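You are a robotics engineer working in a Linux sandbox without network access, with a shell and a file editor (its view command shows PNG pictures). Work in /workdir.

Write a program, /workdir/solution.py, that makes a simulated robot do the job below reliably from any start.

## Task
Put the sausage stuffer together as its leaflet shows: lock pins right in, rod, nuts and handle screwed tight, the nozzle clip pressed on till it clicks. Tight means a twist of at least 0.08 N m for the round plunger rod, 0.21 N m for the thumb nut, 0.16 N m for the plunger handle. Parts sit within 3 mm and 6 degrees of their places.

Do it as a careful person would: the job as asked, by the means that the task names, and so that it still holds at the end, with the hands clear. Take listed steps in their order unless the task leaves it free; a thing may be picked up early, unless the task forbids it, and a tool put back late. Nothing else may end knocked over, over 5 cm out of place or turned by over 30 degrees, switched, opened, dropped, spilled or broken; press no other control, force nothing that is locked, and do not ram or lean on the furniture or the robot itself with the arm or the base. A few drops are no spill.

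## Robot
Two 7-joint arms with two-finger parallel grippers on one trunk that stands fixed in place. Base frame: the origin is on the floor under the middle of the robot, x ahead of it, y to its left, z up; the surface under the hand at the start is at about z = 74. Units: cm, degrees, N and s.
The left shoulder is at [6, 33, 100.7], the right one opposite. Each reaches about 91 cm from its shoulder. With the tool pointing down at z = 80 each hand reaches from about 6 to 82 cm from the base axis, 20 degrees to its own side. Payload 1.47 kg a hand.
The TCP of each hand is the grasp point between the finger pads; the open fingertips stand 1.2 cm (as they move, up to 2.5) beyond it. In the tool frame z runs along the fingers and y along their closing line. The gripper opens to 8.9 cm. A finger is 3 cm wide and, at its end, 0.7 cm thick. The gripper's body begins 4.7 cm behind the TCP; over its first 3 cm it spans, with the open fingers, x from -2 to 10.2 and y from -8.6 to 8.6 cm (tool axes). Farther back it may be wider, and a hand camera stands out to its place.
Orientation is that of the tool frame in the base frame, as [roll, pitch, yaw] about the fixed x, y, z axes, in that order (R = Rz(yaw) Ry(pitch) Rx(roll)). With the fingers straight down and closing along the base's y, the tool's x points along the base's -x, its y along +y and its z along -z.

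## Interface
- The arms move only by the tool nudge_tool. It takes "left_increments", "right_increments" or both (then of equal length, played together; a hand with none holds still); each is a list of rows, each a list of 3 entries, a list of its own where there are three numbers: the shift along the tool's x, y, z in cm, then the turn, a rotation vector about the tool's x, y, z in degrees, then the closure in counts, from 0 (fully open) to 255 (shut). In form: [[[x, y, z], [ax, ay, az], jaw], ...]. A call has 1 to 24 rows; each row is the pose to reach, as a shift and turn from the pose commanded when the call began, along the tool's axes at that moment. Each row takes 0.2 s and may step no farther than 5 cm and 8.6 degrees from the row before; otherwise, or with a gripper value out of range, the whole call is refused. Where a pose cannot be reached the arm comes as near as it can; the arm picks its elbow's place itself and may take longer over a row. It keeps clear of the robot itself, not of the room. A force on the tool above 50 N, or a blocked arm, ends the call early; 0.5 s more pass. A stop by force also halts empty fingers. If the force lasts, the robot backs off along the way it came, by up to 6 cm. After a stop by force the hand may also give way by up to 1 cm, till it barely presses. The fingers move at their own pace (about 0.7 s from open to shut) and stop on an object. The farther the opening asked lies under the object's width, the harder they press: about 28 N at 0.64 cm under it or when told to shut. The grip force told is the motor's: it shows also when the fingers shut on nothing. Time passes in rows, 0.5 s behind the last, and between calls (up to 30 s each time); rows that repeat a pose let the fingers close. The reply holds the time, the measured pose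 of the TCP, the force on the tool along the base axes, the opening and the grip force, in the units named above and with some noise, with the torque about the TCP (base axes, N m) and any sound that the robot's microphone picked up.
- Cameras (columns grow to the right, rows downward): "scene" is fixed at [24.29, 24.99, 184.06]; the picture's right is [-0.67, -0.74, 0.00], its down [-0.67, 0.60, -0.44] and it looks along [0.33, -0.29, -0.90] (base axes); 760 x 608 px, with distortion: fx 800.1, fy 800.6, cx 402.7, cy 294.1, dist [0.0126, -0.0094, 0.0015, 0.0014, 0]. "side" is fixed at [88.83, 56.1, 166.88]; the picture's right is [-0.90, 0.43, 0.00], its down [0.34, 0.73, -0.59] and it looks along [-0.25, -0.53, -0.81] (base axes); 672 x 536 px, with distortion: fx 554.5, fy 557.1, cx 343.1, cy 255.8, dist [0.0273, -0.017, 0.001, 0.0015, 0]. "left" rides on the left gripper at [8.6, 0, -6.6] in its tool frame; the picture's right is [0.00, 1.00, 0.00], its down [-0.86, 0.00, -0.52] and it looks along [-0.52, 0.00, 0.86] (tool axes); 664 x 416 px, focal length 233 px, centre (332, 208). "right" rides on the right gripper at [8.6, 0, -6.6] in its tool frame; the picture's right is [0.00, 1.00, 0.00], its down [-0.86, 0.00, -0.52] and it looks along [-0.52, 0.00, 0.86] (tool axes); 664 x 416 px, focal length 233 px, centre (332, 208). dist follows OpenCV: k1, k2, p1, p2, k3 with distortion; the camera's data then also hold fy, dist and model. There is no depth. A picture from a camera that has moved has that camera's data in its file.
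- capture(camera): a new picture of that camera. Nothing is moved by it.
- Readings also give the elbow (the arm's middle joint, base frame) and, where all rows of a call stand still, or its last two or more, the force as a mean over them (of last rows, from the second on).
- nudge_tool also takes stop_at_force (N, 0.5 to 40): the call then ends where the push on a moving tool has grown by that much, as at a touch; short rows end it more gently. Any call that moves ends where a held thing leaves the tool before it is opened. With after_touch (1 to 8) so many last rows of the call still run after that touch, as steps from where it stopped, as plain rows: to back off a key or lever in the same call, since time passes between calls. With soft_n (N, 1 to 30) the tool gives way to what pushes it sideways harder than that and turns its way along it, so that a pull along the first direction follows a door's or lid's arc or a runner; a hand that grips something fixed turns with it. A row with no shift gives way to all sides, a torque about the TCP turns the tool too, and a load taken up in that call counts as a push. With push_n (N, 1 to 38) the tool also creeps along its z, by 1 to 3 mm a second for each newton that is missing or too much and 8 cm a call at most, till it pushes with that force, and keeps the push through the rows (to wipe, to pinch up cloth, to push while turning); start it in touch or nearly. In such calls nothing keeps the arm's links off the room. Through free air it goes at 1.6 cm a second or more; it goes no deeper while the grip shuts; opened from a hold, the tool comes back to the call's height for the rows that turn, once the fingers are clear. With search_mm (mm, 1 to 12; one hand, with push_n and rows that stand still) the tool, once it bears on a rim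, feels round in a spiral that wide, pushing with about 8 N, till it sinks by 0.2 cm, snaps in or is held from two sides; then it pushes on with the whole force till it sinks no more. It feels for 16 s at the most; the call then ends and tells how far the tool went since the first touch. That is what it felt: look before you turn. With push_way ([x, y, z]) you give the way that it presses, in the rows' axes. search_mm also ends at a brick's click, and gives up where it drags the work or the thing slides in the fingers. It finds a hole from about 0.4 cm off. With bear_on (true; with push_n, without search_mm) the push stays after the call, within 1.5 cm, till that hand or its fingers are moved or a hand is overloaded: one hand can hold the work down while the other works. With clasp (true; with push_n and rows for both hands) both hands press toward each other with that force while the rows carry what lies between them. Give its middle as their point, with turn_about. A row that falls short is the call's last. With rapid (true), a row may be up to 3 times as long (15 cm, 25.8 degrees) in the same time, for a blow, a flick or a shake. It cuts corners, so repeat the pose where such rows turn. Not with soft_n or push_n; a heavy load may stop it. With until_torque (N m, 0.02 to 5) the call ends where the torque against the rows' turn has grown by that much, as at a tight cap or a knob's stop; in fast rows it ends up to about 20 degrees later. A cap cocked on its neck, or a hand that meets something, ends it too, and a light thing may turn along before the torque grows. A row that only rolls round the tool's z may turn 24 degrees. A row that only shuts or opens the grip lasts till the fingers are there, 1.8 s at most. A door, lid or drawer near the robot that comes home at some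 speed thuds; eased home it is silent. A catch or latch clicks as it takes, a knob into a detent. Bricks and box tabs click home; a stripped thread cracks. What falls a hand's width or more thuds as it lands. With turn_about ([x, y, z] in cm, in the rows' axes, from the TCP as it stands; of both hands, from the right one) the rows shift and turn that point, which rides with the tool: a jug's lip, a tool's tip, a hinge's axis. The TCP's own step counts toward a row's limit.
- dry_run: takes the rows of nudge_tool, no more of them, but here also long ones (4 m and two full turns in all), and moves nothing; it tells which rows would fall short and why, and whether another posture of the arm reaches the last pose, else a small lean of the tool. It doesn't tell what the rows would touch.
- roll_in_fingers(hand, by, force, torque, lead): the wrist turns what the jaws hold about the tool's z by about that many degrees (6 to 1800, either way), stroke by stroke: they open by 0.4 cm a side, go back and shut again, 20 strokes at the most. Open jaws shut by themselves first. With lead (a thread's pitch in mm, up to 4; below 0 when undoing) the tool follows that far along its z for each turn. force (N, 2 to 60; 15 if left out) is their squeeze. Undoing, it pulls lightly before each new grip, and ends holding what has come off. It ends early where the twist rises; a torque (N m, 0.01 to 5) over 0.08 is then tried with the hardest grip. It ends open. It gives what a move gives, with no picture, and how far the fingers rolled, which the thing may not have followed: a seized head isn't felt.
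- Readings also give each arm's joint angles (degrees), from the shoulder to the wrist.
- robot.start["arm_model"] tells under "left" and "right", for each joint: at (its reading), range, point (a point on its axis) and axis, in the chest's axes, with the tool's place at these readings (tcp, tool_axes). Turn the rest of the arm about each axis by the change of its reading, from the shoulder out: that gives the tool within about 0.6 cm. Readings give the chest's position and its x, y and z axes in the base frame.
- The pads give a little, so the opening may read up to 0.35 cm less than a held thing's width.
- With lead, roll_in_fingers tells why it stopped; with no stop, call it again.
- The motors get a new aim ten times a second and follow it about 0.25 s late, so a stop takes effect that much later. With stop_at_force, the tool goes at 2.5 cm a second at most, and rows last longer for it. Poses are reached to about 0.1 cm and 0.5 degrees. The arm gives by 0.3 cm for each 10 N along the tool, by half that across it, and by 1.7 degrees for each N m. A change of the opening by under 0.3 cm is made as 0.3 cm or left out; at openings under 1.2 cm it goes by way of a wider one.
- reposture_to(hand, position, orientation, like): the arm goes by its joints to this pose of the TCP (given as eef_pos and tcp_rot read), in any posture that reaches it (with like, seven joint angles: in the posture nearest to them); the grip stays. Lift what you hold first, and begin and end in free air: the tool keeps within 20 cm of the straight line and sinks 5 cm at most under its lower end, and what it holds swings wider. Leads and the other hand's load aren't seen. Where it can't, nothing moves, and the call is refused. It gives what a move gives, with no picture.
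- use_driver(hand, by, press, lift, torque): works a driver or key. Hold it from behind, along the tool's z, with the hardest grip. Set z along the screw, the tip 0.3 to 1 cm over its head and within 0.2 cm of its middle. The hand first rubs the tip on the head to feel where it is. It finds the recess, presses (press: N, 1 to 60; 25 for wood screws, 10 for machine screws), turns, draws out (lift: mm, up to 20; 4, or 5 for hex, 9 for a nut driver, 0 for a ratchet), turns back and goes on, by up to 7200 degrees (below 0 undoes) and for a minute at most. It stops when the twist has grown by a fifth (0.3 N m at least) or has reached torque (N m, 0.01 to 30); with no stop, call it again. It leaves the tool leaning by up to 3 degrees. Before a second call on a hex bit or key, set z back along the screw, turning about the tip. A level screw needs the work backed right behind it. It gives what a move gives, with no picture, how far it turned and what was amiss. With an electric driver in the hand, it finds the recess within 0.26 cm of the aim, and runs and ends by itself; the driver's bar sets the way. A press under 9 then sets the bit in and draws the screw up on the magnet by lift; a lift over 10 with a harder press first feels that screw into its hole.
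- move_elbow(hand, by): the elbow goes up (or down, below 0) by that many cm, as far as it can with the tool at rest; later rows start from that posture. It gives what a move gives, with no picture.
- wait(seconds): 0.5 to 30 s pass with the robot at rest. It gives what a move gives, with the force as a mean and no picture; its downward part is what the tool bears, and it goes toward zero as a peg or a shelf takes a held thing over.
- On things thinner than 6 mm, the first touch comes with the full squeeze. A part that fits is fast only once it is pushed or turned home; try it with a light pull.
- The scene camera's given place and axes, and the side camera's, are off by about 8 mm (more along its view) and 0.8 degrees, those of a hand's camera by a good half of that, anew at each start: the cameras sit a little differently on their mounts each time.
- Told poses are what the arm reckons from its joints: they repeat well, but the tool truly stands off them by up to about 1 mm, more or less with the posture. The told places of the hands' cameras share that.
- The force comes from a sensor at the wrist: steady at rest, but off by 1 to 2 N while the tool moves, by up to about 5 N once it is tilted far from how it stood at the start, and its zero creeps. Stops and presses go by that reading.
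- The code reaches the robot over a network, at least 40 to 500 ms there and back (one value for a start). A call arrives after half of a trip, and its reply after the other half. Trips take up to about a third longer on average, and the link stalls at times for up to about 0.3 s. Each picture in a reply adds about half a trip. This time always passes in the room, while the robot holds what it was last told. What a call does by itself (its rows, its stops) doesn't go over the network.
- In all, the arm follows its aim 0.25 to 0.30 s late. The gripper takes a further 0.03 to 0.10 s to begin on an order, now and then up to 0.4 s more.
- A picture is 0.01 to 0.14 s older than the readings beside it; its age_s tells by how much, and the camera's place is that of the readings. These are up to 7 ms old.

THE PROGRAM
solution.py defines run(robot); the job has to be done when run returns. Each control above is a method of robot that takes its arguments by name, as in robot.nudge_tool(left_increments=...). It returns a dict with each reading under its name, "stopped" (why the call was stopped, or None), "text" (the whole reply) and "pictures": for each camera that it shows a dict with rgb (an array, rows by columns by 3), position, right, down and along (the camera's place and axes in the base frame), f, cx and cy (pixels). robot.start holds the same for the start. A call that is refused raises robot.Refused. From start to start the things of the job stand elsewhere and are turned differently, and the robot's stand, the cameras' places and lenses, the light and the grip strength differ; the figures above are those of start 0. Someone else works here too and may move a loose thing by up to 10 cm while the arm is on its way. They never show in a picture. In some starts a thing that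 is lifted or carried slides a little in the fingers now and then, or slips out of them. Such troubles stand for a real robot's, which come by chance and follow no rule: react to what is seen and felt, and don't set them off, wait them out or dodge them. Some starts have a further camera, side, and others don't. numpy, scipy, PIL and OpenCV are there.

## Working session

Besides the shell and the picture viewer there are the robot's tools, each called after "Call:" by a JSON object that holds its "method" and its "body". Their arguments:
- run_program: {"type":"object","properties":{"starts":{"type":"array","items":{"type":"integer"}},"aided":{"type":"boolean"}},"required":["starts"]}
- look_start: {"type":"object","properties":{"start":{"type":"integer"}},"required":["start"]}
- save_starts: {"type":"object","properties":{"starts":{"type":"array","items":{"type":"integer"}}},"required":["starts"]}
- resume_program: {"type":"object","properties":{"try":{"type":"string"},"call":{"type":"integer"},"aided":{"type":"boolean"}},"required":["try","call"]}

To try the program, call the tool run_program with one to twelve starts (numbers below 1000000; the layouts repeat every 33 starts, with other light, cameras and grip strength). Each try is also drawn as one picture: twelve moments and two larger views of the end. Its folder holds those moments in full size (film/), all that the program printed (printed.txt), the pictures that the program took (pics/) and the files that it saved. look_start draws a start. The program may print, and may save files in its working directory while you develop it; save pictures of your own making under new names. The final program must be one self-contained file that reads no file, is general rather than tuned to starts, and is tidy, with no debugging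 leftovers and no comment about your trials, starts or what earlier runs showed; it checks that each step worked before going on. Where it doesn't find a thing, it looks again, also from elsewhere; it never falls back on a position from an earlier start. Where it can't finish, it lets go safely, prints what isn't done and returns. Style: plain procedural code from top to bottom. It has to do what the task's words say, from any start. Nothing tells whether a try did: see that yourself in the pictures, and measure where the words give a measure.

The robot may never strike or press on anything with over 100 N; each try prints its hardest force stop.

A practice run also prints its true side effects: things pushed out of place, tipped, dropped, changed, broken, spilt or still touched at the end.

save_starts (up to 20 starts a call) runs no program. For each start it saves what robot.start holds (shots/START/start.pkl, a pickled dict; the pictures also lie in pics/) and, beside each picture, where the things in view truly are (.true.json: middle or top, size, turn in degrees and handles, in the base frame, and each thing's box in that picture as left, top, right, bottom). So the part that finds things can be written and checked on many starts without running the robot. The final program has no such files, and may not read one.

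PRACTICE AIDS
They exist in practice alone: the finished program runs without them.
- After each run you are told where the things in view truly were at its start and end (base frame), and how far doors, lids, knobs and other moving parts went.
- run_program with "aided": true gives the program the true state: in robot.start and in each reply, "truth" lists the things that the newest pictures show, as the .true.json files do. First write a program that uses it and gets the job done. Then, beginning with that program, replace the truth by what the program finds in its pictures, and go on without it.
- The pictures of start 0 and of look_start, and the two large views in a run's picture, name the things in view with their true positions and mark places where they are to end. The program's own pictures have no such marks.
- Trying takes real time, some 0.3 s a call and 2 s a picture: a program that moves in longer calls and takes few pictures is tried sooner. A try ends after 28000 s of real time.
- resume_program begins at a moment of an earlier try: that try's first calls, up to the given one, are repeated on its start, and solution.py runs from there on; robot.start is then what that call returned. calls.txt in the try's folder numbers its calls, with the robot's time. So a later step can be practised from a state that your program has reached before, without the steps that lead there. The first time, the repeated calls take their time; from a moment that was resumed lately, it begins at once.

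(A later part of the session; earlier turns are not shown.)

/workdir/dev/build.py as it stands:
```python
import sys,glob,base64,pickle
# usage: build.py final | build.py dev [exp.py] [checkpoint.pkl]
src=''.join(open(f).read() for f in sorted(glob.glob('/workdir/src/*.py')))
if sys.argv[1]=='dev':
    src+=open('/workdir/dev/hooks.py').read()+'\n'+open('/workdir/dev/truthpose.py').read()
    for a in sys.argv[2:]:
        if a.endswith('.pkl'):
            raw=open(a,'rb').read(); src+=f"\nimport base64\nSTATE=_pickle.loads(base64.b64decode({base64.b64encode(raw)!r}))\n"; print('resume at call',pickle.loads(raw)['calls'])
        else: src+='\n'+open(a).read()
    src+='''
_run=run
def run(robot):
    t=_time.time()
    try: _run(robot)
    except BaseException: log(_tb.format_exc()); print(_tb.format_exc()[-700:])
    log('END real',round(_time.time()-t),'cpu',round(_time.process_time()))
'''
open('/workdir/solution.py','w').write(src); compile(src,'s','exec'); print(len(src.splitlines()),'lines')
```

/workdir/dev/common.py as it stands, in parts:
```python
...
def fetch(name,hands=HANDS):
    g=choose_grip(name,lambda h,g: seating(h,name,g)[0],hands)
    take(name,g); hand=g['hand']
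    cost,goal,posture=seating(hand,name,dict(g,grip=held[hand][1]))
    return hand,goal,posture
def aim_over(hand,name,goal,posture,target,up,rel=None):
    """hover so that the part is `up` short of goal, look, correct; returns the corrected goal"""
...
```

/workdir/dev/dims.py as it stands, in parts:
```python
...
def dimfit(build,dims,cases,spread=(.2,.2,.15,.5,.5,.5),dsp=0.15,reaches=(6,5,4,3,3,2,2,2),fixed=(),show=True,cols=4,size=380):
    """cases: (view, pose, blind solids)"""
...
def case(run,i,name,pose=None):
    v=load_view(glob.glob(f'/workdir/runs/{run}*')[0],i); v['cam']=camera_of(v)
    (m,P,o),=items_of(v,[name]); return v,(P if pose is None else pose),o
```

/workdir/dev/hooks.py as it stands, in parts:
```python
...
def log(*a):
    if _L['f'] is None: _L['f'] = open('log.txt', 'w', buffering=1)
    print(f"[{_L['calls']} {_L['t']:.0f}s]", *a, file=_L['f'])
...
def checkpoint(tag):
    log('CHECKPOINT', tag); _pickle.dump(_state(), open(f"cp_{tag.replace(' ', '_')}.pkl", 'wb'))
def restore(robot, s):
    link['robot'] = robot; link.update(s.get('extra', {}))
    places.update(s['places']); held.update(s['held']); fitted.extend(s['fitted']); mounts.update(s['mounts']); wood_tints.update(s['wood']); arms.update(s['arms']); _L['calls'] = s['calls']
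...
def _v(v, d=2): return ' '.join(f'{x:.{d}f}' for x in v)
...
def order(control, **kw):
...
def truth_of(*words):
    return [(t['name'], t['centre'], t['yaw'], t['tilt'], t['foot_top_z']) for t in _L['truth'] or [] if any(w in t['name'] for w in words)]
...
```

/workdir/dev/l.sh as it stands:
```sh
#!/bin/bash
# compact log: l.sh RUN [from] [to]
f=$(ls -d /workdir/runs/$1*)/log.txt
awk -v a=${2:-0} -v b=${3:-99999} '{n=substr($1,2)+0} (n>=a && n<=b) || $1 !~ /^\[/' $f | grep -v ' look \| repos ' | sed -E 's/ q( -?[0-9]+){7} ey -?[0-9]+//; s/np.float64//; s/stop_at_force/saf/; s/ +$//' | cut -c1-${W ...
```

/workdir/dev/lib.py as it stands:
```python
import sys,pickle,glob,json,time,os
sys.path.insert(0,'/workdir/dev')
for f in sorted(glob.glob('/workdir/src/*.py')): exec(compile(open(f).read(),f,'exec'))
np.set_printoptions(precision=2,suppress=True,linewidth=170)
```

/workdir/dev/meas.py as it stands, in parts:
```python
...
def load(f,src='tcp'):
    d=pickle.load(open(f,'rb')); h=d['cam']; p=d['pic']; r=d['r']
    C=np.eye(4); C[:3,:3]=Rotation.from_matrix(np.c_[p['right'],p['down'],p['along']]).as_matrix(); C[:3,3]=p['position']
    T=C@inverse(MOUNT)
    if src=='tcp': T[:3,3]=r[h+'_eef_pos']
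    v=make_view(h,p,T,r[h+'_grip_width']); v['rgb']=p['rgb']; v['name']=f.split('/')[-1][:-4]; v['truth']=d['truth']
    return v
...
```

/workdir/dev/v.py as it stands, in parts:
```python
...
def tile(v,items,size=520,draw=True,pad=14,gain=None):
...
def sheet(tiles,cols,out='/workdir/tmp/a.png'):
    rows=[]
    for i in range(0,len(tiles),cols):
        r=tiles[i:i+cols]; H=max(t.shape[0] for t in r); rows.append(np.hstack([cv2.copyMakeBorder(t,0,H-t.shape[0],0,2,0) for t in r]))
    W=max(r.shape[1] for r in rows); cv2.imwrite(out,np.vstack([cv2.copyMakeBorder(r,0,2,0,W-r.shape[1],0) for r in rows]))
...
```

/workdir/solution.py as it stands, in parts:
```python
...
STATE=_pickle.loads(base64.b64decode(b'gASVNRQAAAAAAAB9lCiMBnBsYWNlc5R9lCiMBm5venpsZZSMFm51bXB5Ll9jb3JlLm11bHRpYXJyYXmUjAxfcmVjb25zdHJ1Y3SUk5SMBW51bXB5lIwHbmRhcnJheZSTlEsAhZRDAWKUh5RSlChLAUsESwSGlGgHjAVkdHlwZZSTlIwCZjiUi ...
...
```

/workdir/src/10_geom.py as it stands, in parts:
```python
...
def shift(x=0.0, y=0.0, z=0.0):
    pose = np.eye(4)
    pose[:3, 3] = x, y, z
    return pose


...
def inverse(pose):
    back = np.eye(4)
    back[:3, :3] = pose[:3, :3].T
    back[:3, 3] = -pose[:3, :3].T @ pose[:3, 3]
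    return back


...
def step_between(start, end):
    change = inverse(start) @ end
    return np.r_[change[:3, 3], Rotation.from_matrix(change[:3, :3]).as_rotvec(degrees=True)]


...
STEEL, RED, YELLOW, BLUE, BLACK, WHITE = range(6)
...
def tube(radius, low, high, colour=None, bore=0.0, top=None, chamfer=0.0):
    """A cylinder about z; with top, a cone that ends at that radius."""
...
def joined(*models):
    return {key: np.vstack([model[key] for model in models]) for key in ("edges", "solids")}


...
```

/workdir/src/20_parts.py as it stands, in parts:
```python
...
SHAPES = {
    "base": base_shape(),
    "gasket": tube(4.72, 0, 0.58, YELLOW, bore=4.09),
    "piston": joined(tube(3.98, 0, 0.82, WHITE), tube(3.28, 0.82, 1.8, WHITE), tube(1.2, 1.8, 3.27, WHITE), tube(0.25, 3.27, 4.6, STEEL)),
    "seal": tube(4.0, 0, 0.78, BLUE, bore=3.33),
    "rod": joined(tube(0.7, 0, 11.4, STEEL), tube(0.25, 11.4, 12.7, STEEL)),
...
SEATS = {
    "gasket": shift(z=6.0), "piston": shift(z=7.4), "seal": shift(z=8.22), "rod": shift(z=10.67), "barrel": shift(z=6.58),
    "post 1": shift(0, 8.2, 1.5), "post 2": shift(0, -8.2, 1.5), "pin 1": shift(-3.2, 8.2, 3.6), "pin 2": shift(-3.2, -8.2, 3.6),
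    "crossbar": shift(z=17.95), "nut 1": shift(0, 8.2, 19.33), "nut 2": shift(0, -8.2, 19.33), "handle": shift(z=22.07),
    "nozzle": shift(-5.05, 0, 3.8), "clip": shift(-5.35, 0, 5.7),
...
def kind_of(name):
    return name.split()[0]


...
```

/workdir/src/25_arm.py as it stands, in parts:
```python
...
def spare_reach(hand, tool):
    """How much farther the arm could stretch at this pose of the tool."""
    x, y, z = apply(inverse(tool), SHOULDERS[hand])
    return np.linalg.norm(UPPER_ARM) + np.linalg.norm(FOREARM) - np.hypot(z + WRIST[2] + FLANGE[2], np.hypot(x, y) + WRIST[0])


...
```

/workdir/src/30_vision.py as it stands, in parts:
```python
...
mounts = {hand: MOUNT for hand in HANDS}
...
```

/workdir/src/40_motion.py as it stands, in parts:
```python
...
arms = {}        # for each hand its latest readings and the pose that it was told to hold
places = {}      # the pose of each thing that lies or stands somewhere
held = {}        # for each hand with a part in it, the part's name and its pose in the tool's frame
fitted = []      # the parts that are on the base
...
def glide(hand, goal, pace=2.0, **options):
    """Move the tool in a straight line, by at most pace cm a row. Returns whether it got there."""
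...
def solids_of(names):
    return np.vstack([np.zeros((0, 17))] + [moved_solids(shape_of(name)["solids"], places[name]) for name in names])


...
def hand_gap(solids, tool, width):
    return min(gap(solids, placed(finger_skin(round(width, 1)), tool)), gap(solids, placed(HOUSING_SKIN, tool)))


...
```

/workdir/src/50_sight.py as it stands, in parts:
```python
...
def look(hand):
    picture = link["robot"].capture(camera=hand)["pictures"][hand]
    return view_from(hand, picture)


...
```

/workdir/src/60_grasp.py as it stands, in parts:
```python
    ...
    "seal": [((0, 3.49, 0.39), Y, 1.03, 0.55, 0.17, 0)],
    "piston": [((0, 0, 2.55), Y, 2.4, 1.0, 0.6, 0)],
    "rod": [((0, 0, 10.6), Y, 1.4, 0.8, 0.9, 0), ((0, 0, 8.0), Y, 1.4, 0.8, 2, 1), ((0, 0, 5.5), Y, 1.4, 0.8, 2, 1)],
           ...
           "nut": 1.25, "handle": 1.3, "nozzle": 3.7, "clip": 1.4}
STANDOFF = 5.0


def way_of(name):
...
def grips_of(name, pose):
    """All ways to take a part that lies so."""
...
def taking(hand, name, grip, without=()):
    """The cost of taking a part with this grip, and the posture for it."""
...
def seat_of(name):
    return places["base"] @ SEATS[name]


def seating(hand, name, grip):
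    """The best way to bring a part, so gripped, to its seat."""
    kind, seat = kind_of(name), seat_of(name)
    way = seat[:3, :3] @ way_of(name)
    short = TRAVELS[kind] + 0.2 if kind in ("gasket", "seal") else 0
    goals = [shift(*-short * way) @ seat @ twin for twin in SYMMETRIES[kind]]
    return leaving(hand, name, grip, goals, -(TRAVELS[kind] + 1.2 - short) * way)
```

View /workdir/start0/pics/000_scene.png

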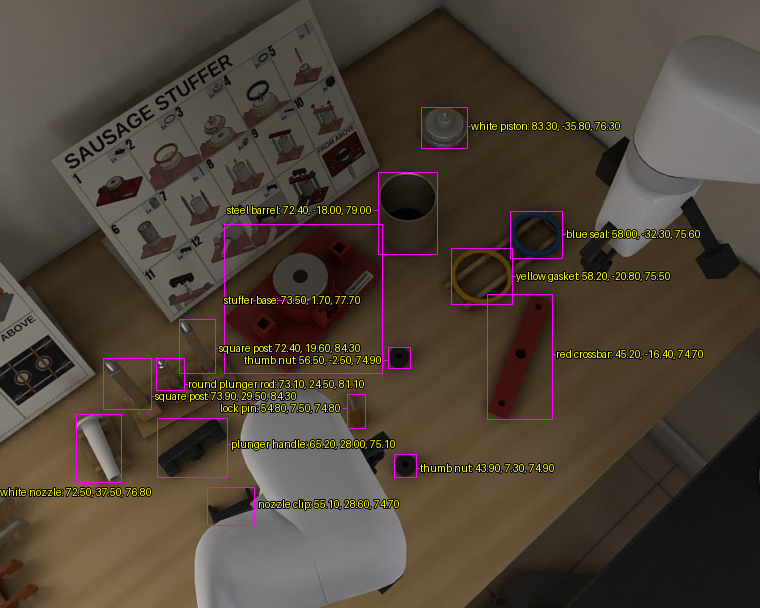

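```bash
cd /workdir; ls start0 start0/pics shots/8 shots/8/pics runs runs/007_start8 | head -90; python3 -c "
import json
d=json.load(open('shots/8/pics/000_scene.true.json'))
for t in (d if isinstance(d,list) else d['things']): print(t)
" | cut -c1-260
```

```text
runs:
003_start0
004_start2
005_start2
005_start5
005_start9
006_start8
007_start8

runs/007_start8:
calls.txt
cp_rod_free.pkl
cp_rod_held.pkl
cp_rod_on.pkl
cp_rod_over.pkl
cp_seal_done.pkl
film
film.png
log.txt
pics
printed.txt
solution.py
v0062r.pkl
v0062r.png
v0067r.pkl
v0067r.png
v0071r.pkl
v0071r.png
v0073r.pkl
v0073r.png
v0075r.pkl
v0075r.png
v0078r.pkl
v0078r.png
v0082l.pkl
v0082l.png
v0087l.pkl
v0087l.png
v0091l.pkl
v0091l.png
v0093l.pkl
v0093l.png
v0096l.pkl
v0096l.png
v0099l.pkl
v0099l.png

shots/8:
pics
start.pkl

shots/8/pics:
000_left.json
000_left.png
000_left.true.json
000_right.json
000_right.png
000_right.true.json
000_scene.json
000_scene.png
000_scene.true.json
000_side.json
000_side.png
000_side.true.json

start0:
pics

start0/pics:
000_left.json
000_left.png
000_right.json
000_right.png
000_scene.json
000_scene.png
000_side.json
000_side.png
{'name': 'stuffer base', 'centre': [64.7, -1.8, 77.7], 'size': [21.6, 13.2, 7.4], 'yaw': -88.0, 'tilt': 0, 'foot_top_z': [74.0, 81.4], 'box': [286, 235, 423, 339]}
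{'name': 'yellow gasket', 'centre': [46.8, -21.9, 75.5], 'size': [9.4, 9.4, 0.6], 'yaw': -89.0, 'tilt': 0, 'foot_top_z': [75.2, 75.8], 'box': [466, 318, 521, 371]}
{'name': 'white piston', 'centre': [77.7, -36.5, 76.3], 'size': [7.9, 7.9, 4.6], 'yaw': 137.0, 'tilt': 0, 'foot_top_z': [74.0, 78.6], 'box': [490, 150, 532, 190]}
{'name': 'blue seal', 'centre': [47.0, -33.4, 75.6], 'size': [8.0, 8.0, 0.8], 'yaw': -89.0, 'tilt': 0, 'foot_top_z': [75.2, 76.0], 'box': [532, 302, 579, 347]}
{'name': 'steel barrel', 'centre': [72.5, -21.4, 79.0], 'size': [8.7, 8.7, 10.0], 'yaw': -95.0, 'tilt': 0, 'foot_top_z': [74.0, 84.0], 'box': [421, 174, 471, 241]}
{'name': 'square post', 'centre': [73.2, 25.0, 84.3], 'size': [1.4, 1.4, 19.1], 'yaw': -92.0, 'tilt': 0, 'foot_top_z': [74.8, 93.9], 'box': [167, 248, 199, 287]}
{'name': 'lock pin', 'centre': [51.5, 10.1, 74.8], 'size': [1.9, 1.6, 5.0], 'yaw': -97.0, 'tilt': 90, 'foot_top_z': [74.0, 75.6], 'box': [308, 377, 318, 390]}
{'name': 'square post', 'centre': [72.9, 15.0, 84.3], 'size': [1.4, 1.4, 19.1], 'yaw': -92.0, 'tilt': 0, 'foot_top_z': [74.8, 93.9], 'box': [229, 232, 254, 272]}
{'name': 'lock pin', 'centre': [50.0, 2.2, 74.8], 'size': [1.9, 1.6, 5.0], 'yaw': -73.0, 'tilt': 90, 'foot_top_z': [74.0, 75.6], 'box': [348, 358, 369, 384]}
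{'name': 'red crossbar', 'centre': [62.6, -26.7, 74.7], 'size': [19.6, 3.2, 1.4], 'yaw': -93.0, 'tilt': 0, 'foot_top_z': [74.0, 75.4], 'box': [435, 242, 544, 280]}
{'name': 'white nozzle', 'centre': [54.0, 35.0, 76.8], 'size': [3.6, 3.6, 9.2], 'yaw': -125.0, 'tilt': 90, 'foot_top_z': [74.9, 78.7]}
{'name': 'thumb nut', 'centre': [45.6, -4.8, 74.9], 'size': [3.0, 2.9, 1.8], 'yaw': 36.0, 'tilt': 0, 'foot_top_z': [74.0, 75.8], 'box': [393, 371, 411, 390]}
{'name': 'thumb nut', 'centre': [49.8, -12.8, 74.9], 'size': [3.0, 2.9, 1.8], 'yaw': -94.0, 'tilt': 0, 'foot_top_z': [74.0, 75.8], 'box': [430, 336, 447, 354]}
{'name': 'round plunger rod', 'centre': [73.0, 20.0, 81.1], 'size': [1.4, 1.4, 12.7], 'yaw': -92.0, 'tilt': 0, 'foot_top_z': [74.8, 87.5], 'box': [207, 254, 227, 279]}
{'name': 'plunger handle', 'centre': [64.7, 18.5, 75.1], 'size': [9.6, 2.2, 3.2], 'yaw': -76.0, 'tilt': 90, 'foot_top_z': [74.0, 76.2], 'box': [240, 298, 272, 322]}
{'name': 'nozzle clip', 'centre': [40.8, 20.2, 74.7], 'size': [5.9, 1.4, 2.8], 'yaw': -23.0, 'tilt': 90, 'foot_top_z': [74.0, 75.4], 'box': [259, 434, 279, 471]}
```

```bash
cd /workdir; ls tmp pics | head -80; ls runs/003_start0 runs/003_start0/pics | head -60; cat tmp/t4.py; cat tmp/t7.py; cat dev/dims.py
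```

```text
pics:

tmp:
D.pkl
a.png
b.png
t1.py
t2.py
t3.py
t4.py
t5.py
t6.py
t7.py
runs/003_start0:
base_a.pkl
base_a.png
base_b.pkl
base_b.png
base_c.pkl
base_c.png
base_d.pkl
base_d.png
calls.txt
film
film.png
handle_a.pkl
handle_a.png
leaf_a.pkl
leaf_a.png
leaf_b.pkl
leaf_b.png
leaf_c.pkl
leaf_c.png
nozzle_a.pkl
nozzle_a.png
pics
pins_a.pkl
pins_a.png
printed.txt
rack_a.pkl
rack_a.png
solution.py

runs/003_start0/pics:
000_left.json
000_left.png
000_right.json
000_right.png
000_scene.json
000_scene.png
000_side.json
000_side.png
002_left.json
002_left.png
007_left.json
007_left.png
009_left.json
009_left.png
011_left.json
011_left.png
014_left.json
014_left.png
017_left.json
017_left.png
020_left.json
020_left.png
022_left.json
022_left.png
026_left.json
026_left.png
029_left.json
029_left.png
031_left.json
exec(open('/workdir/dev/lib.py').read())
exec(open('/workdir/dev/truthpose.py').read())
from tr import truth
for n in (8,):
    s=pickle.load(open(f'shots/{n}/start.pkl','rb')); take_readings(s)
    P=truth_poses(truth(n)); places.clear(); places.update(P); places.update(truth_fixtures(P))
    for name in SEATS:
        t=time.time(); g=choose_grip(name,lambda h,g: seating(h,name,g)[0])
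        if g:
            c,goal,q=seating(g['hand'],name,g); T=goal@inverse(g['grip'])
            print(name,g['hand'],round(g['total'],1),'pick z',g['tool'][:3,2],'x',g['tool'][:3,0],g['posture'].round(),'place z',T[:3,2],'x',T[:3,0],q.round(),round(time.time()-t,1))
        else: print(name,None,round(time.time()-t,1))
        places[name]=seat_of(name)
exec(open('/workdir/dev/dims.py').read())
def build(d): return joined(tube(3.97,0,d['z1'],WHITE,chamfer=d['c1']),tube(d['r2'],d['z1'],d['z2'],WHITE,chamfer=d['c2']),tube(1.2,d['z2'],d['z3'],WHITE,chamfer=d['c3']),tube(d['rs'],d['z3'],4.6,STEEL,chamfer=d['c4']))
C=[case('006',42,'piston'),case('006',47,'piston'),case('006',54,'piston'),case('006',56,'piston'),case('006',59,'piston'),case('007',71,'piston'),case('007',73,'piston'),case('006',72,'piston')]
dimfit(build,dict(z1=1.0,c1=.2,r2=3.28,z2=2.0,c2=.2,z3=3.4,c3=.12,rs=.27,c4=.15),C)
# fit shape dimensions on logged views: each view gets its own free pose of the part
__name__='x'; exec(open('/workdir/dev/v.py').read())
def dimfit(build,dims,cases,spread=(.2,.2,.15,.5,.5,.5),dsp=0.15,reaches=(6,5,4,3,3,2,2,2),fixed=(),show=True,cols=4,size=380):
    """cases: (view, pose, blind solids)"""
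    keys=[k for k in dims if k not in fixed]; nk=len(keys); n=nk+6*len(cases); x=np.zeros(n)
    sp=np.r_[np.full(nk,dsp),np.tile(spread,len(cases))]+1e-5
    dd=lambda x:{**dims,**{k:dims[k]+x[i] for i,k in enumerate(keys)}}
    for reach in reaches:
        m=build(dd(x)); ds={}
        for i in range(nk):
            for eps in (1e-4,-1e-4):
                y=x.copy(); y[i]+=eps; m2=build(dd(y))
                if m2['edges'].shape==m['edges'].shape: ds[i]=(m2['edges']-m['edges'])/eps; break
        J=[];R=[];W=[];E=m['edges']
        for ci,(v,P0,blind) in enumerate(cases):
            o=nk+6*ci; P=stepped(P0,x[o:o+6]); C=v['cam']; e=outline(v,m,P,blind,C)
            if len(e['points'])<4: continue
            idx=np.array([np.argmin(abs(np.linalg.norm(E[:,:3]-p,axis=1)-E[:,12])+abs(((p-E[:,:3])*E[:,3:6]).sum(1))) for p in e['points']])
            miss,cl=match_edges(v,e,reach); j=np.zeros((len(miss),n))
            f=lambda P,pts:((pixels_of(v,apply(inverse(C)@P,pts))-e['pixels'])*e['normals']).sum(1)/1e-3
            for k in range(6): y=x[o:o+6].copy(); y[k]+=1e-3; j[:,o+k]=f(stepped(P0,y),e['points'])
            off=unit(e['points']-E[idx,:3])
            for i,dE in ds.items(): j[:,i]=f(P,e['points']+1e-3*(dE[idx,:3]+dE[idx,12:13]*off))
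            J.append(j);R.append(miss);W.append(cl**2)
        J=np.vstack(J);R=np.hstack(R);W=np.hstack(W);st=np.zeros(n)
        for sc in np.linspace(reach,max(.5,reach/5),5):
            t=W/(1+((R-J@st)/sc)**2)**2; st=np.linalg.solve((J.T*t)@J+np.diag(sp**-2),J.T@(t*R)-x/sp**2)
        x+=st
    res=R-J@st; print('inl',round(np.mean((abs(res)<1)&(W>.06)),3),{k:round(float(v),3) for k,v in dd(x).items()})
    print('pose offsets mean',x[nk:].reshape(-1,6).mean(0),'sd',x[nk:].reshape(-1,6).std(0))
    if show:
        T=[]
        for ci,(v,P0,blind) in enumerate(cases[:12]):
            mounts[v['hand']]=inverse(v['tool'])@v['cam']; T.append(tile(v,[(build(dd(x)),stepped(P0,x[nk+6*ci:][:6]),blind)],size))
        sheet(T,cols)
    return dd(x)
def case(run,i,name,pose=None):
    v=load_view(glob.glob(f'/workdir/runs/{run}*')[0],i); v['cam']=camera_of(v)
    (m,P,o),=items_of(v,[name]); return v,(P if pose is None else pose),o
```

```bash
cd /workdir; python3 -c "
import cv2,numpy as np
a=[cv2.imread(f'runs/003_start0/leaf_{k}.png') for k in 'abc']
print([x.shape for x in a])
im=np.vstack([cv2.resize(x,None,fx=1.9,fy=1.9,interpolation=cv2.INTER_CUBIC) for x in a[:2]])
im=(255*(im/255.*1.5).clip(0,1)**0.8).astype(np.uint8)
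cv2.imwrite('tmp/a.png',im)"
```

```text
[(416, 664, 3), (416, 664, 3), (416, 664, 3)]
```

View /workdir/tmp/a.png

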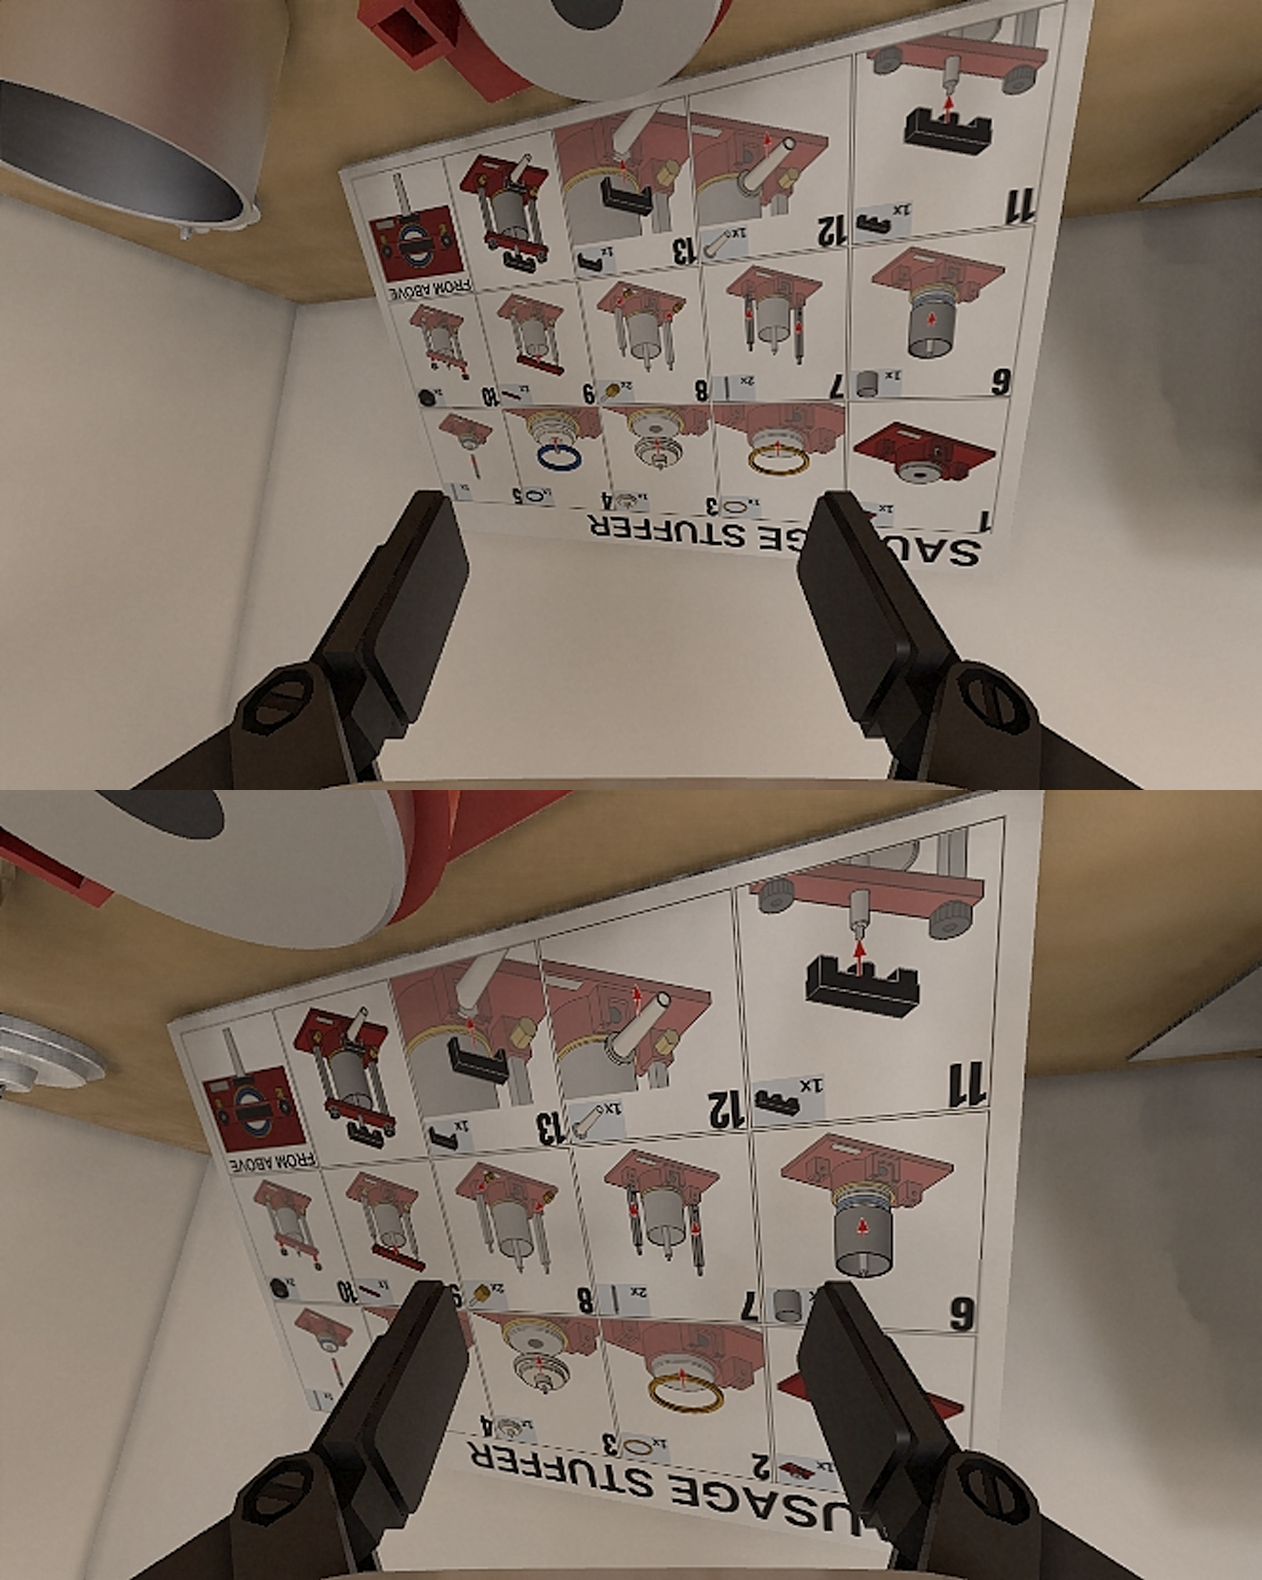

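```bash
cd /workdir; cat > tmp/t7.py <<'E'
exec(open('/workdir/dev/dims.py').read())
def build(d): return joined(tube(3.97,0,d['z1'],WHITE,chamfer=d['c1']),tube(d['r2'],d['z1'],d['z2'],WHITE,chamfer=d['c2']),tube(1.2,d['z2'],d['z3'],WHITE,chamfer=d['c3']),tube(d['rs'],d['z3'],4.6,STEEL,chamfer=d['c4']))
C=[case('006',42,'piston'),case('006',47,'piston'),case('006',54,'piston'),case('006',56,'piston'),case('006',59,'piston'),case('007',71,'piston'),case('007',73,'piston'),case('006',72,'piston')]
T=[]
for v,P,o in C[:8]:
    mounts[v['hand']]=inverse(v['tool'])@v['cam']; T.append(tile(v,[(SHAPES['piston'],P,o)],400,draw=False))
for r,i in (('007',91),('007',93),('007',96),('007',99)):
    v,P,o=case(r,i,'piston'); T.append(tile(v,[(SHAPES['piston'],P,o[:0])],400,draw=False))
sheet(T,4)
E
python3 tmp/t7.py
```

```text
(no output)
```

View /workdir/tmp/a.png

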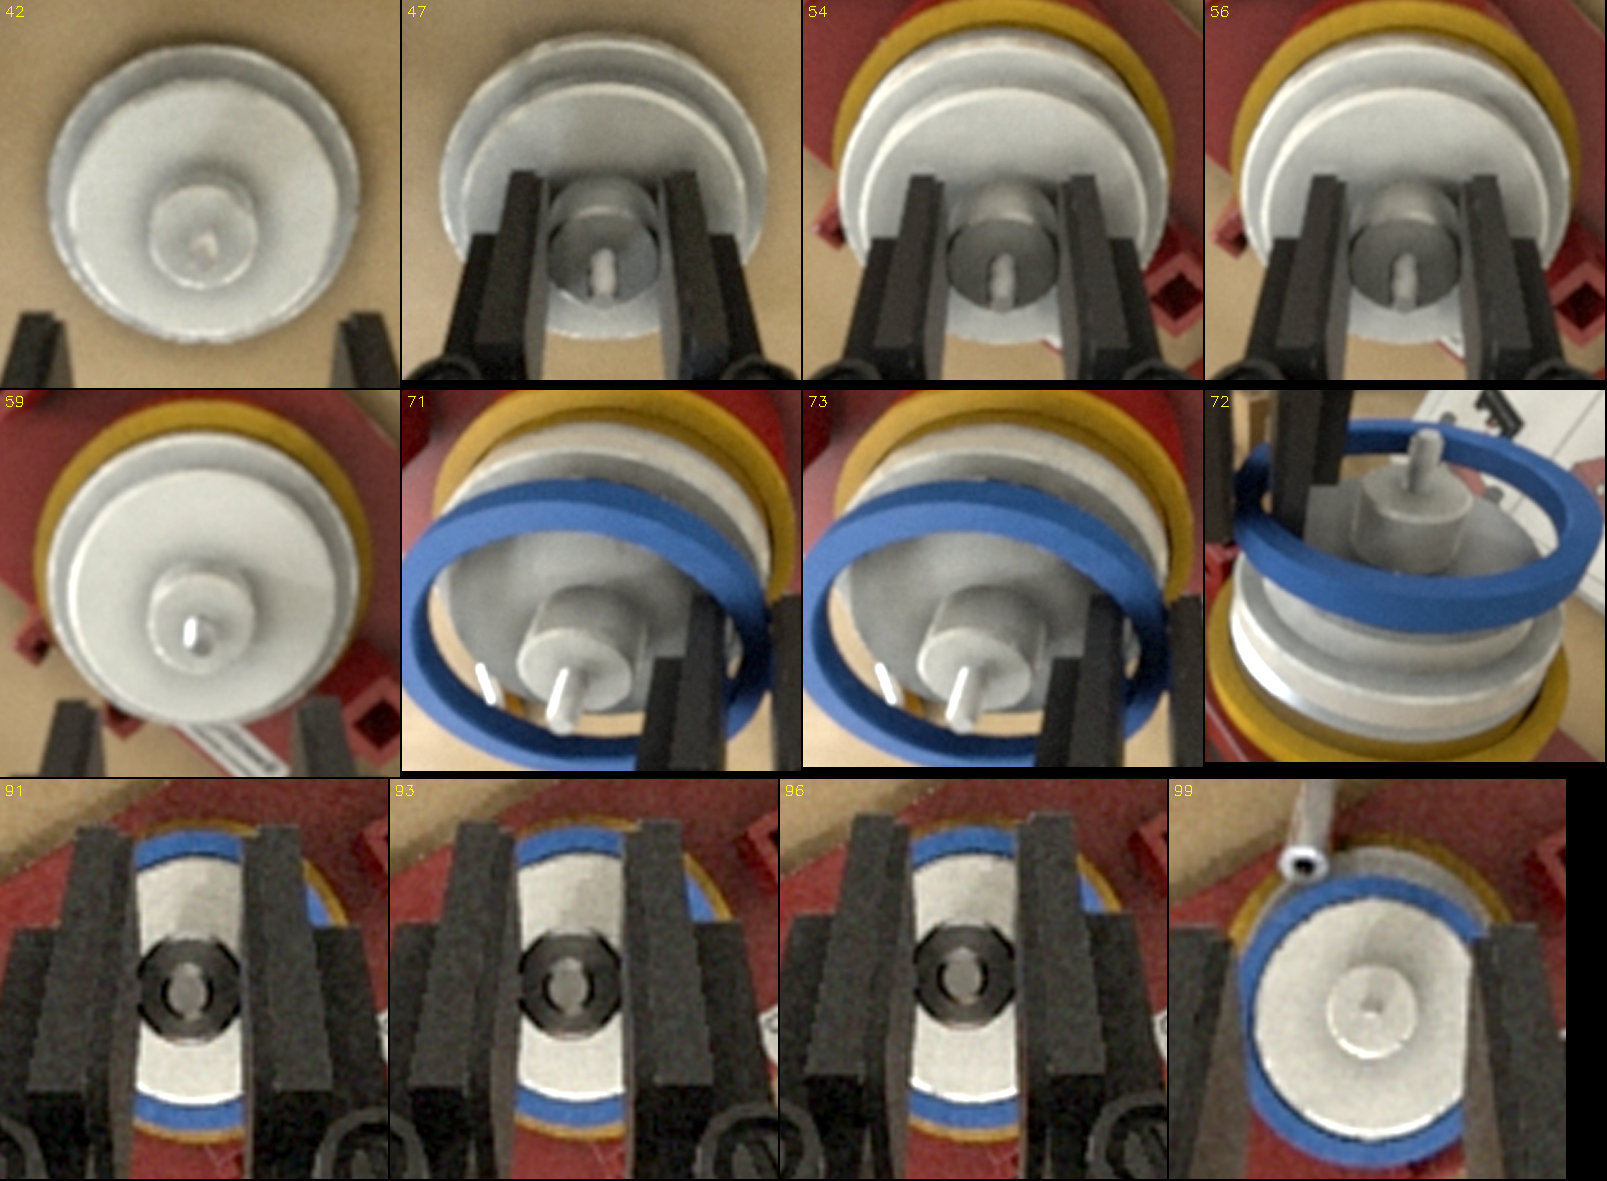

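```bash
cd /workdir; cat > tmp/t7.py <<'E'
exec(open('/workdir/dev/dims.py').read())
def build(d): return joined(tube(d['r1'],d['z0'],d['z1'],WHITE,chamfer=d['c1']),tube(d['r2'],d['z1'],d['z2'],WHITE,chamfer=d['c2']),tube(d['r3'],d['z2'],d['z3'],WHITE,chamfer=d['c3']),tube(d['rs'],d['z3'],4.6,STEEL,chamfer=d['c4']))
C=[case('006',42,'piston'),case('006',47,'piston'),case('006',54,'piston'),case('006',56,'piston'),case('006',59,'piston'),case('007',71,'piston'),case('007',73,'piston'),case('006',72,'piston')]
dimfit(build,dict(r1=3.97,z0=0.1,r3=1.2,z1=1.0,c1=.15,r2=3.28,z2=2.0,c2=.2,z3=3.4,c3=.12,rs=.25,c4=.1),C,fixed=('z1','z2','z3','c4','rs'),dsp=0.03,reaches=(3,3,2,2,2))
E
python3 tmp/t7.py
```

```text
inl 0.675 {'r1': 3.96, 'z0': 0.103, 'r3': 1.194, 'z1': 1.0, 'c1': 0.012, 'r2': 3.243, 'z2': 2.0, 'c2': 0.18, 'z3': 3.4, 'c3': 0.114, 'rs': 0.25, 'c4': 0.1}
pose offsets mean [-0.04  0.07 -0.03 -0.03 -0.06  0.  ] sd [0.07 0.04 0.04 0.08 0.1  0.  ]
```

View /workdir/tmp/a.png

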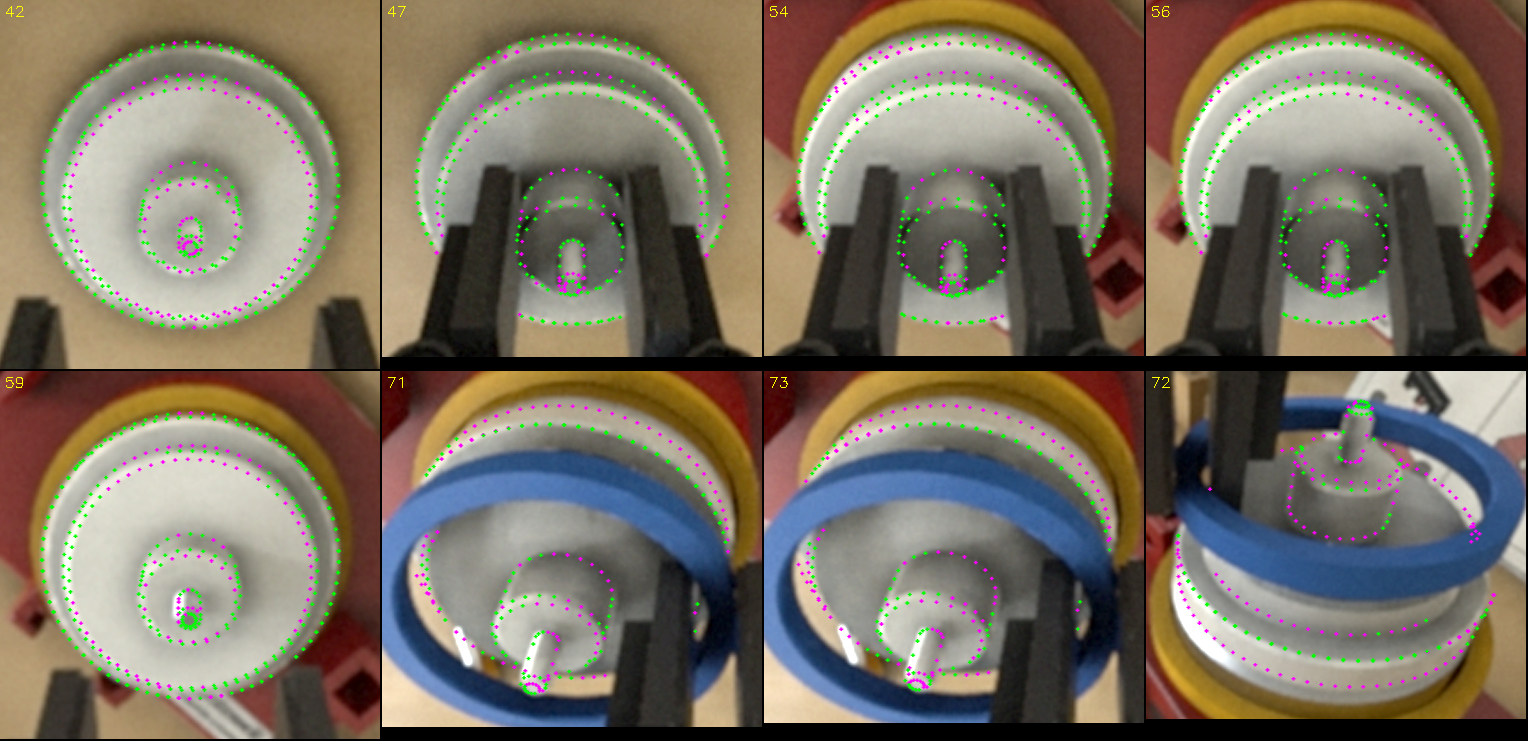

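```bash
cd /workdir; python3 - <<'E'
import re
p='src/20_parts.py'; s=open(p).read()
s=s.replace('''joined(tube(3.98, 0, 0.82, WHITE), tube(3.28, 0.82, 1.8, WHITE), tube(1.2, 1.8, 3.27, WHITE), tube(0.25, 3.27, 4.6, STEEL)),''','''joined(tube(3.96, 0.05, 0.98, WHITE), tube(3.25, 0.98, 2.0, WHITE, chamfer=0.17), tube(1.2, 2.0, 3.37, WHITE),
                     tube(0.25, 3.37, 4.55, STEEL)),''')
s=s.replace('"seal": shift(z=8.22), "rod": shift(z=10.67)','"seal": shift(z=8.4), "rod": shift(z=10.8)').replace('"handle": shift(z=22.07)','"handle": shift(z=22.2)')
open(p,'w').write(s)
p='src/60_grasp.py'; s=open(p).read()
s=s.replace('"piston": [((0, 0, 2.55), Y, 2.4, 1.0, 0.6, 0)]','"piston": [((0, 0, 2.75), Y, 2.4, 1.0, 0.55, 0)]')
s=s.replace('''    kind, seat = kind_of(name), seat_of(name)
''','''    kind, seat = kind_of(name), seat_of(name)
    if kind in SCREWED and (grip["grip"][2, 2] > -0.995 or np.hypot(*grip["grip"][:2, 3]) > 0.6):
        return np.inf, None, None
''').replace('STANDOFF = 5.0\n','STANDOFF = 5.0\nSCREWED = ("rod", "nut", "handle")\n')
open(p,'w').write(s)
E
cat > dev/exp2.py <<'E'
def run(robot):
    restore(robot,STATE)
    places['seal']=places['piston']@shift(z=1.0)
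    name='rod'
    hand,goal,posture=fetch(name)
    checkpoint(name+'_held')
    goal,way=aim_over(hand,name,goal,posture,'piston',1.7)
    checkpoint(name+'_over')
    glide(hand,shift(z=1.35)@goal@inverse(held[hand][1]),0.15,stop_at_force=3)
    glide(hand,shift(z=-0.1)@goal@inverse(held[hand][1]),0.1,stop_at_force=3)
    log('rod at',_v(step_between(seat_of(name),arms[hand]['pose']@held[hand][1])[:3]))
    look(hand); log(truth_of('rod','piston'))
    checkpoint(name+'_on')
    r=order('roll_in_fingers',hand=hand,by=360,lead=1.0,torque=0.12); log(r['text'][-900:])
    look(hand); log(truth_of('rod','piston'))
    r=order('roll_in_fingers',hand=hand,by=1080,lead=1.0,torque=0.12); log(r['text'][-400:])
    look(hand); log(truth_of('rod','piston'))
    checkpoint(name+'_free')
E
python3 dev/build.py dev dev/common.py dev/exp2.py runs/007_start8/cp_seal_done.pkl
```

```text
resume at call 78
1245 lines
```

Call:
{"method": "resume_program", "body": {"try": "007_start8", "call": 78, "aided": true}}

```text
start 8: the program ran to its end; ended at 100 s after 0 calls; force stops 0; side effects: none; picture: runs/008_start8/film.png
truly, at the start (base frame, cm): stuffer base middle [64.7, -1.8, 77.7], turned -88.0 degrees; yellow gasket middle [46.8, -21.9, 75.5], turned -89.0 degrees; white piston middle [77.7, -36.5, 76.3], turned 137.0 degrees; blue seal middle [47.0, -33.4, 75.6], turned -89.0 degrees; steel barrel middle [72.5, -21.4, 79.0], turned -95.0 degrees; square post middle [73.2, 25.0, 84.3], turned -92.0 degrees; lock pin middle [51.5, 10.1, 74.8], turned -97.0 degrees; square post middle [72.9, 15.0, 84.3], turned -92.0 degrees; lock pin middle [50.0, 2.2, 74.8], turned -73.0 degrees; red crossbar middle [62.6, -26.7, 74.7], turned -93.0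 degrees; white nozzle middle [54.0, 35.0, 76.8], turned -125.0 degrees; thumb nut middle [45.6, -4.8, 74.9], turned 36.0 degrees; thumb nut middle [49.8, -12.8, 74.9], turned -94.0 degrees; round plunger rod middle [73.0, 20.0, 81.1], turned -92.0 degrees; plunger handle middle [64.7, 18.5, 75.1], turned -76.0 degrees; nozzle clip middle [40.8, 20.2, 74.7], turned -23.0 degrees
truly, at the end (base frame, cm): stuffer base middle [64.7, -1.8, 77.7], turned -88.0 degrees; yellow gasket middle [64.7, -1.9, 80.3], turned -150.0 degrees; white piston middle [64.7, -1.7, 83.7], turned -179.0 degrees; blue seal middle [64.7, -1.8, 82.8], turned -135.0 degrees; steel barrel middle [72.5, -21.4, 79.0], turned -95.0 degrees; square post middle [73.2, 25.0, 84.3], turned -92.0 degrees; lock pin middle [51.5, 10.1, 74.8], turned -97.0 degrees; square post middle [72.9, 15.0, 84.3], turned -92.0 degrees; lock pin middle [50.0, 2.2, 74.8], turned -73.0 degrees; red crossbar middle [62.6, -26.7, 74.7], turned -93.0 degrees; white nozzle middle [54.0, 35.0, 76.8], turned -125.0 degrees; thumb nut middle [45.6, -4.8, 74.9], turned 36.0 degrees; thumb nut middle [49.8, -12.8, 74.9], turned -94.0 degrees; round plunger rod middle [73.0, 20.0, 81.1], turned -92.0 degrees; plunger handle middle [64.7, 18.5, 75.1], turned -76.0 degrees; nozzle clip middle [40.8, 20.2, 74.7], turned -23.0 degrees
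Traceback (most recent call last):
  File "solution.py", line 1243, in run
    try: _run(robot)
         ~~~~^^^^^^^
  File "solution.py", line 1222, in run
    hand,goal,posture=fetch(name)
                      ~~~~~^^^^^^
  File "solution.py", line 1196, in fetch
    take(name,g); hand=g['hand']
    ~~~~^^^^^^^^
  File "solution.py", line 1054, in take
    hand = grip["hand"]
           ~~~~^^^^^^^^
TypeError: 'NoneType' object is not subscriptable
```

```bash
cd /workdir; W=400 dev/l.sh 008
```

```text
[78 0s] grip rod None cpu 0.7
[78 0s] Traceback (most recent call last):
  File "solution.py", line 1243, in run
    try: _run(robot)
         ~~~~^^^^^^^
  File "solution.py", line 1222, in run
    hand,goal,posture=fetch(name)
                      ~~~~~^^^^^^
  File "solution.py", line 1196, in fetch
    take(name,g); hand=g['hand']
    ~~~~^^^^^^^^
  File "solution.py", line 1054, in take
    hand = grip["hand"]
           ~~~~^^^^^^^^
TypeError: 'NoneType' object is not subscriptable

[78 0s] END real 1 cpu 1
```

```bash
cd /workdir; cat dev/lib.py; cat > tmp/t8.py <<'E'
exec(open('/workdir/dev/lib.py').read())
def load_cp(f):
    s=pickle.load(open(f,'rb'))
    for D,k in ((places,'places'),(held,'held'),(mounts,'mounts'),(wood_tints,'wood'),(arms,'arms')): D.clear(); D.update(s[k])
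    fitted[:]=s['fitted']
load_cp('runs/007_start8/cp_seal_done.pkl')
name='rod'
for g in grips_of(name,places[name]):
    if g['grip'][2,2]<-0.995 and g['cost']<1:
        T=g['tool']
        others=solids_of(o for o in places if o!=name)
        print(T[:3,3],T[:3,0],round(g['cost'],1),'reach',[round(spare_reach('left',p),1) for p in (T,shift(z=4.5)@T,shift(z=5)@T)],'gap',[round(hand_gap(others,shift(z=k)@T,g['opening']),1) for k in (0,2.5,5)],taking('left',name,g)[0],seating('left',name,g)[0])
E
python3 tmp/t8.py
```

```text
import sys,pickle,glob,json,time,os
sys.path.insert(0,'/workdir/dev')
for f in sorted(glob.glob('/workdir/src/*.py')): exec(compile(open(f).read(),f,'exec'))
np.set_printoptions(precision=2,suppress=True,linewidth=170)
[73.   20.   86.95] [-1.    0.03  0.  ] 0.0 reach [np.float64(3.3), np.float64(2.3), np.float64(2.2)] gap [np.float64(-0.9), np.float64(-0.6), np.float64(0.6)] inf inf
[73.   20.   86.95] [ 1.   -0.03  0.  ] 0.0 reach [np.float64(3.3), np.float64(2.3), np.float64(2.2)] gap [np.float64(-0.9), np.float64(-0.6), np.float64(0.6)] inf inf
[73.   20.   86.95] [-0.97 -0.22  0.  ] 0.0 reach [np.float64(3.3), np.float64(2.3), np.float64(2.2)] gap [np.float64(-1.0), np.float64(-0.6), np.float64(0.6)] inf inf
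[73.   20.   86.95] [0.97 0.22 0.  ] 0.0 reach [np.float64(3.3), np.float64(2.3), np.float64(2.2)] gap [np.float64(-1.0), np.float64(-0.6), np.float64(0.6)] inf inf
[73.   20.   86.95] [-0.88 -0.47  0.  ] 0.0 reach [np.float64(3.3), np.float64(2.3), np.float64(2.2)] gap [np.float64(-0.2), np.float64(0.0), np.float64(0.7)] inf inf
[73.   20.   86.95] [0.88 0.47 0.  ] 0.0 reach [np.float64(3.3), np.float64(2.3), np.float64(2.2)] gap [np.float64(-0.2), np.float64(-0.0), np.float64(0.7)] inf inf
[73.   20.   86.95] [-0.73 -0.68  0.  ] 0.0 reach [np.float64(3.3), np.float64(2.3), np.float64(2.2)] gap [np.float64(-0.2), np.float64(0.0), np.float64(1.4)] inf inf
[73.   20.   86.95] [0.73 0.68 0.  ] 0.0 reach [np.float64(3.3), np.float64(2.3), np.float64(2.2)] gap [np.float64(-0.2), np.float64(0.0), np.float64(1.4)] inf inf
[73.   20.   86.95] [-0.53 -0.85  0.  ] 0.0 reach [np.float64(3.3), np.float64(2.3), np.float64(2.2)] gap [np.float64(0.2), np.float64(0.6), np.float64(1.9)] 2.703393324243135 inf
[73.   20.   86.95] [0.53 0.85 0.  ] 0.0 reach [np.float64(3.3), np.float64(2.3), np.float64(2.2)] gap [np.float64(0.2), np.float64(0.7), np.float64(1.9)] 2.350267333494744 inf
[73.   20.   86.95] [-0.29 -0.96  0.  ] 0.0 reach [np.float64(3.3), np.float64(2.3), np.float64(2.2)] gap [np.float64(0.7), np.float64(1.0), np.float64(2.5)] 0.4212129142693852 inf
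[73.   20.   86.95] [0.29 0.96 0.  ] 0.0 reach [np.float64(3.3), np.float64(2.3), np.float64(2.2)] gap [np.float64(0.7), np.float64(1.1), np.float64(2.5)] 0.4452677157928836 inf
[73.   20.   86.95] [-0.03 -1.    0.  ] 0.0 reach [np.float64(3.3), np.float64(2.3), np.float64(2.2)] gap [np.float64(0.7), np.float64(1.4), np.float64(2.9)] 0.4288848507429057 inf
[73.   20.   86.95] [0.03 1.   0.  ] 0.0 reach [np.float64(3.3), np.float64(2.3), np.float64(2.2)] gap [np.float64(0.7), np.float64(1.4), np.float64(2.9)] 0.4265009789521384 inf
[73.   20.   86.95] [ 0.22 -0.97  0.  ] 0.0 reach [np.float64(3.3), np.float64(2.3), np.float64(2.2)] gap [np.float64(0.7), np.float64(1.1), np.float64(2.5)] 0.4344210098698728 inf
[73.   20.   86.95] [-0.22  0.97  0.  ] 0.0 reach [np.float64(3.3), np.float64(2.3), np.float64(2.2)] gap [np.float64(0.8), np.float64(1.0), np.float64(2.5)] 0.4067501302200871 inf
[73.   20.   86.95] [ 0.47 -0.88  0.  ] 0.0 reach [np.float64(3.3), np.float64(2.3), np.float64(2.2)] gap [np.float64(0.3), np.float64(0.7), np.float64(2.0)] 2.180529427232193 inf
[73.   20.   86.95] [-0.47  0.88  0.  ] 0.0 reach [np.float64(3.3), np.float64(2.3), np.float64(2.2)] gap [np.float64(0.2), np.float64(0.6), np.float64(2.0)] 2.5285885321625603 inf
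[73.   20.   86.95] [ 0.68 -0.73  0.  ] 0.0 reach [np.float64(3.3), np.float64(2.3), np.float64(2.2)] gap [np.float64(-0.2), np.float64(0.0), np.float64(1.4)] inf inf
[73.   20.   86.95] [-0.68  0.73  0.  ] 0.0 reach [np.float64(3.3), np.float64(2.3), np.float64(2.2)] gap [np.float64(-0.2), np.float64(0.0), np.float64(1.4)] inf inf
[73.   20.   86.95] [ 0.85 -0.53  0.  ] 0.0 reach [np.float64(3.3), np.float64(2.3), np.float64(2.2)] gap [np.float64(-0.2), np.float64(0.0), np.float64(0.7)] inf inf
[73.   20.   86.95] [-0.85  0.53  0.  ] 0.0 reach [np.float64(3.3), np.float64(2.3), np.float64(2.2)] gap [np.float64(-0.1), np.float64(0.1), np.float64(0.7)] inf inf
[73.   20.   86.95] [ 0.96 -0.29  0.  ] 0.0 reach [np.float64(3.3), np.float64(2.3), np.float64(2.2)] gap [np.float64(-0.9), np.float64(-0.6), np.float64(0.6)] inf inf
[73.   20.   86.95] [-0.96  0.29  0.  ] 0.0 reach [np.float64(3.3), np.float64(2.3), np.float64(2.2)] gap [np.float64(-0.9), np.float64(-0.6), np.float64(0.6)] inf inf
```

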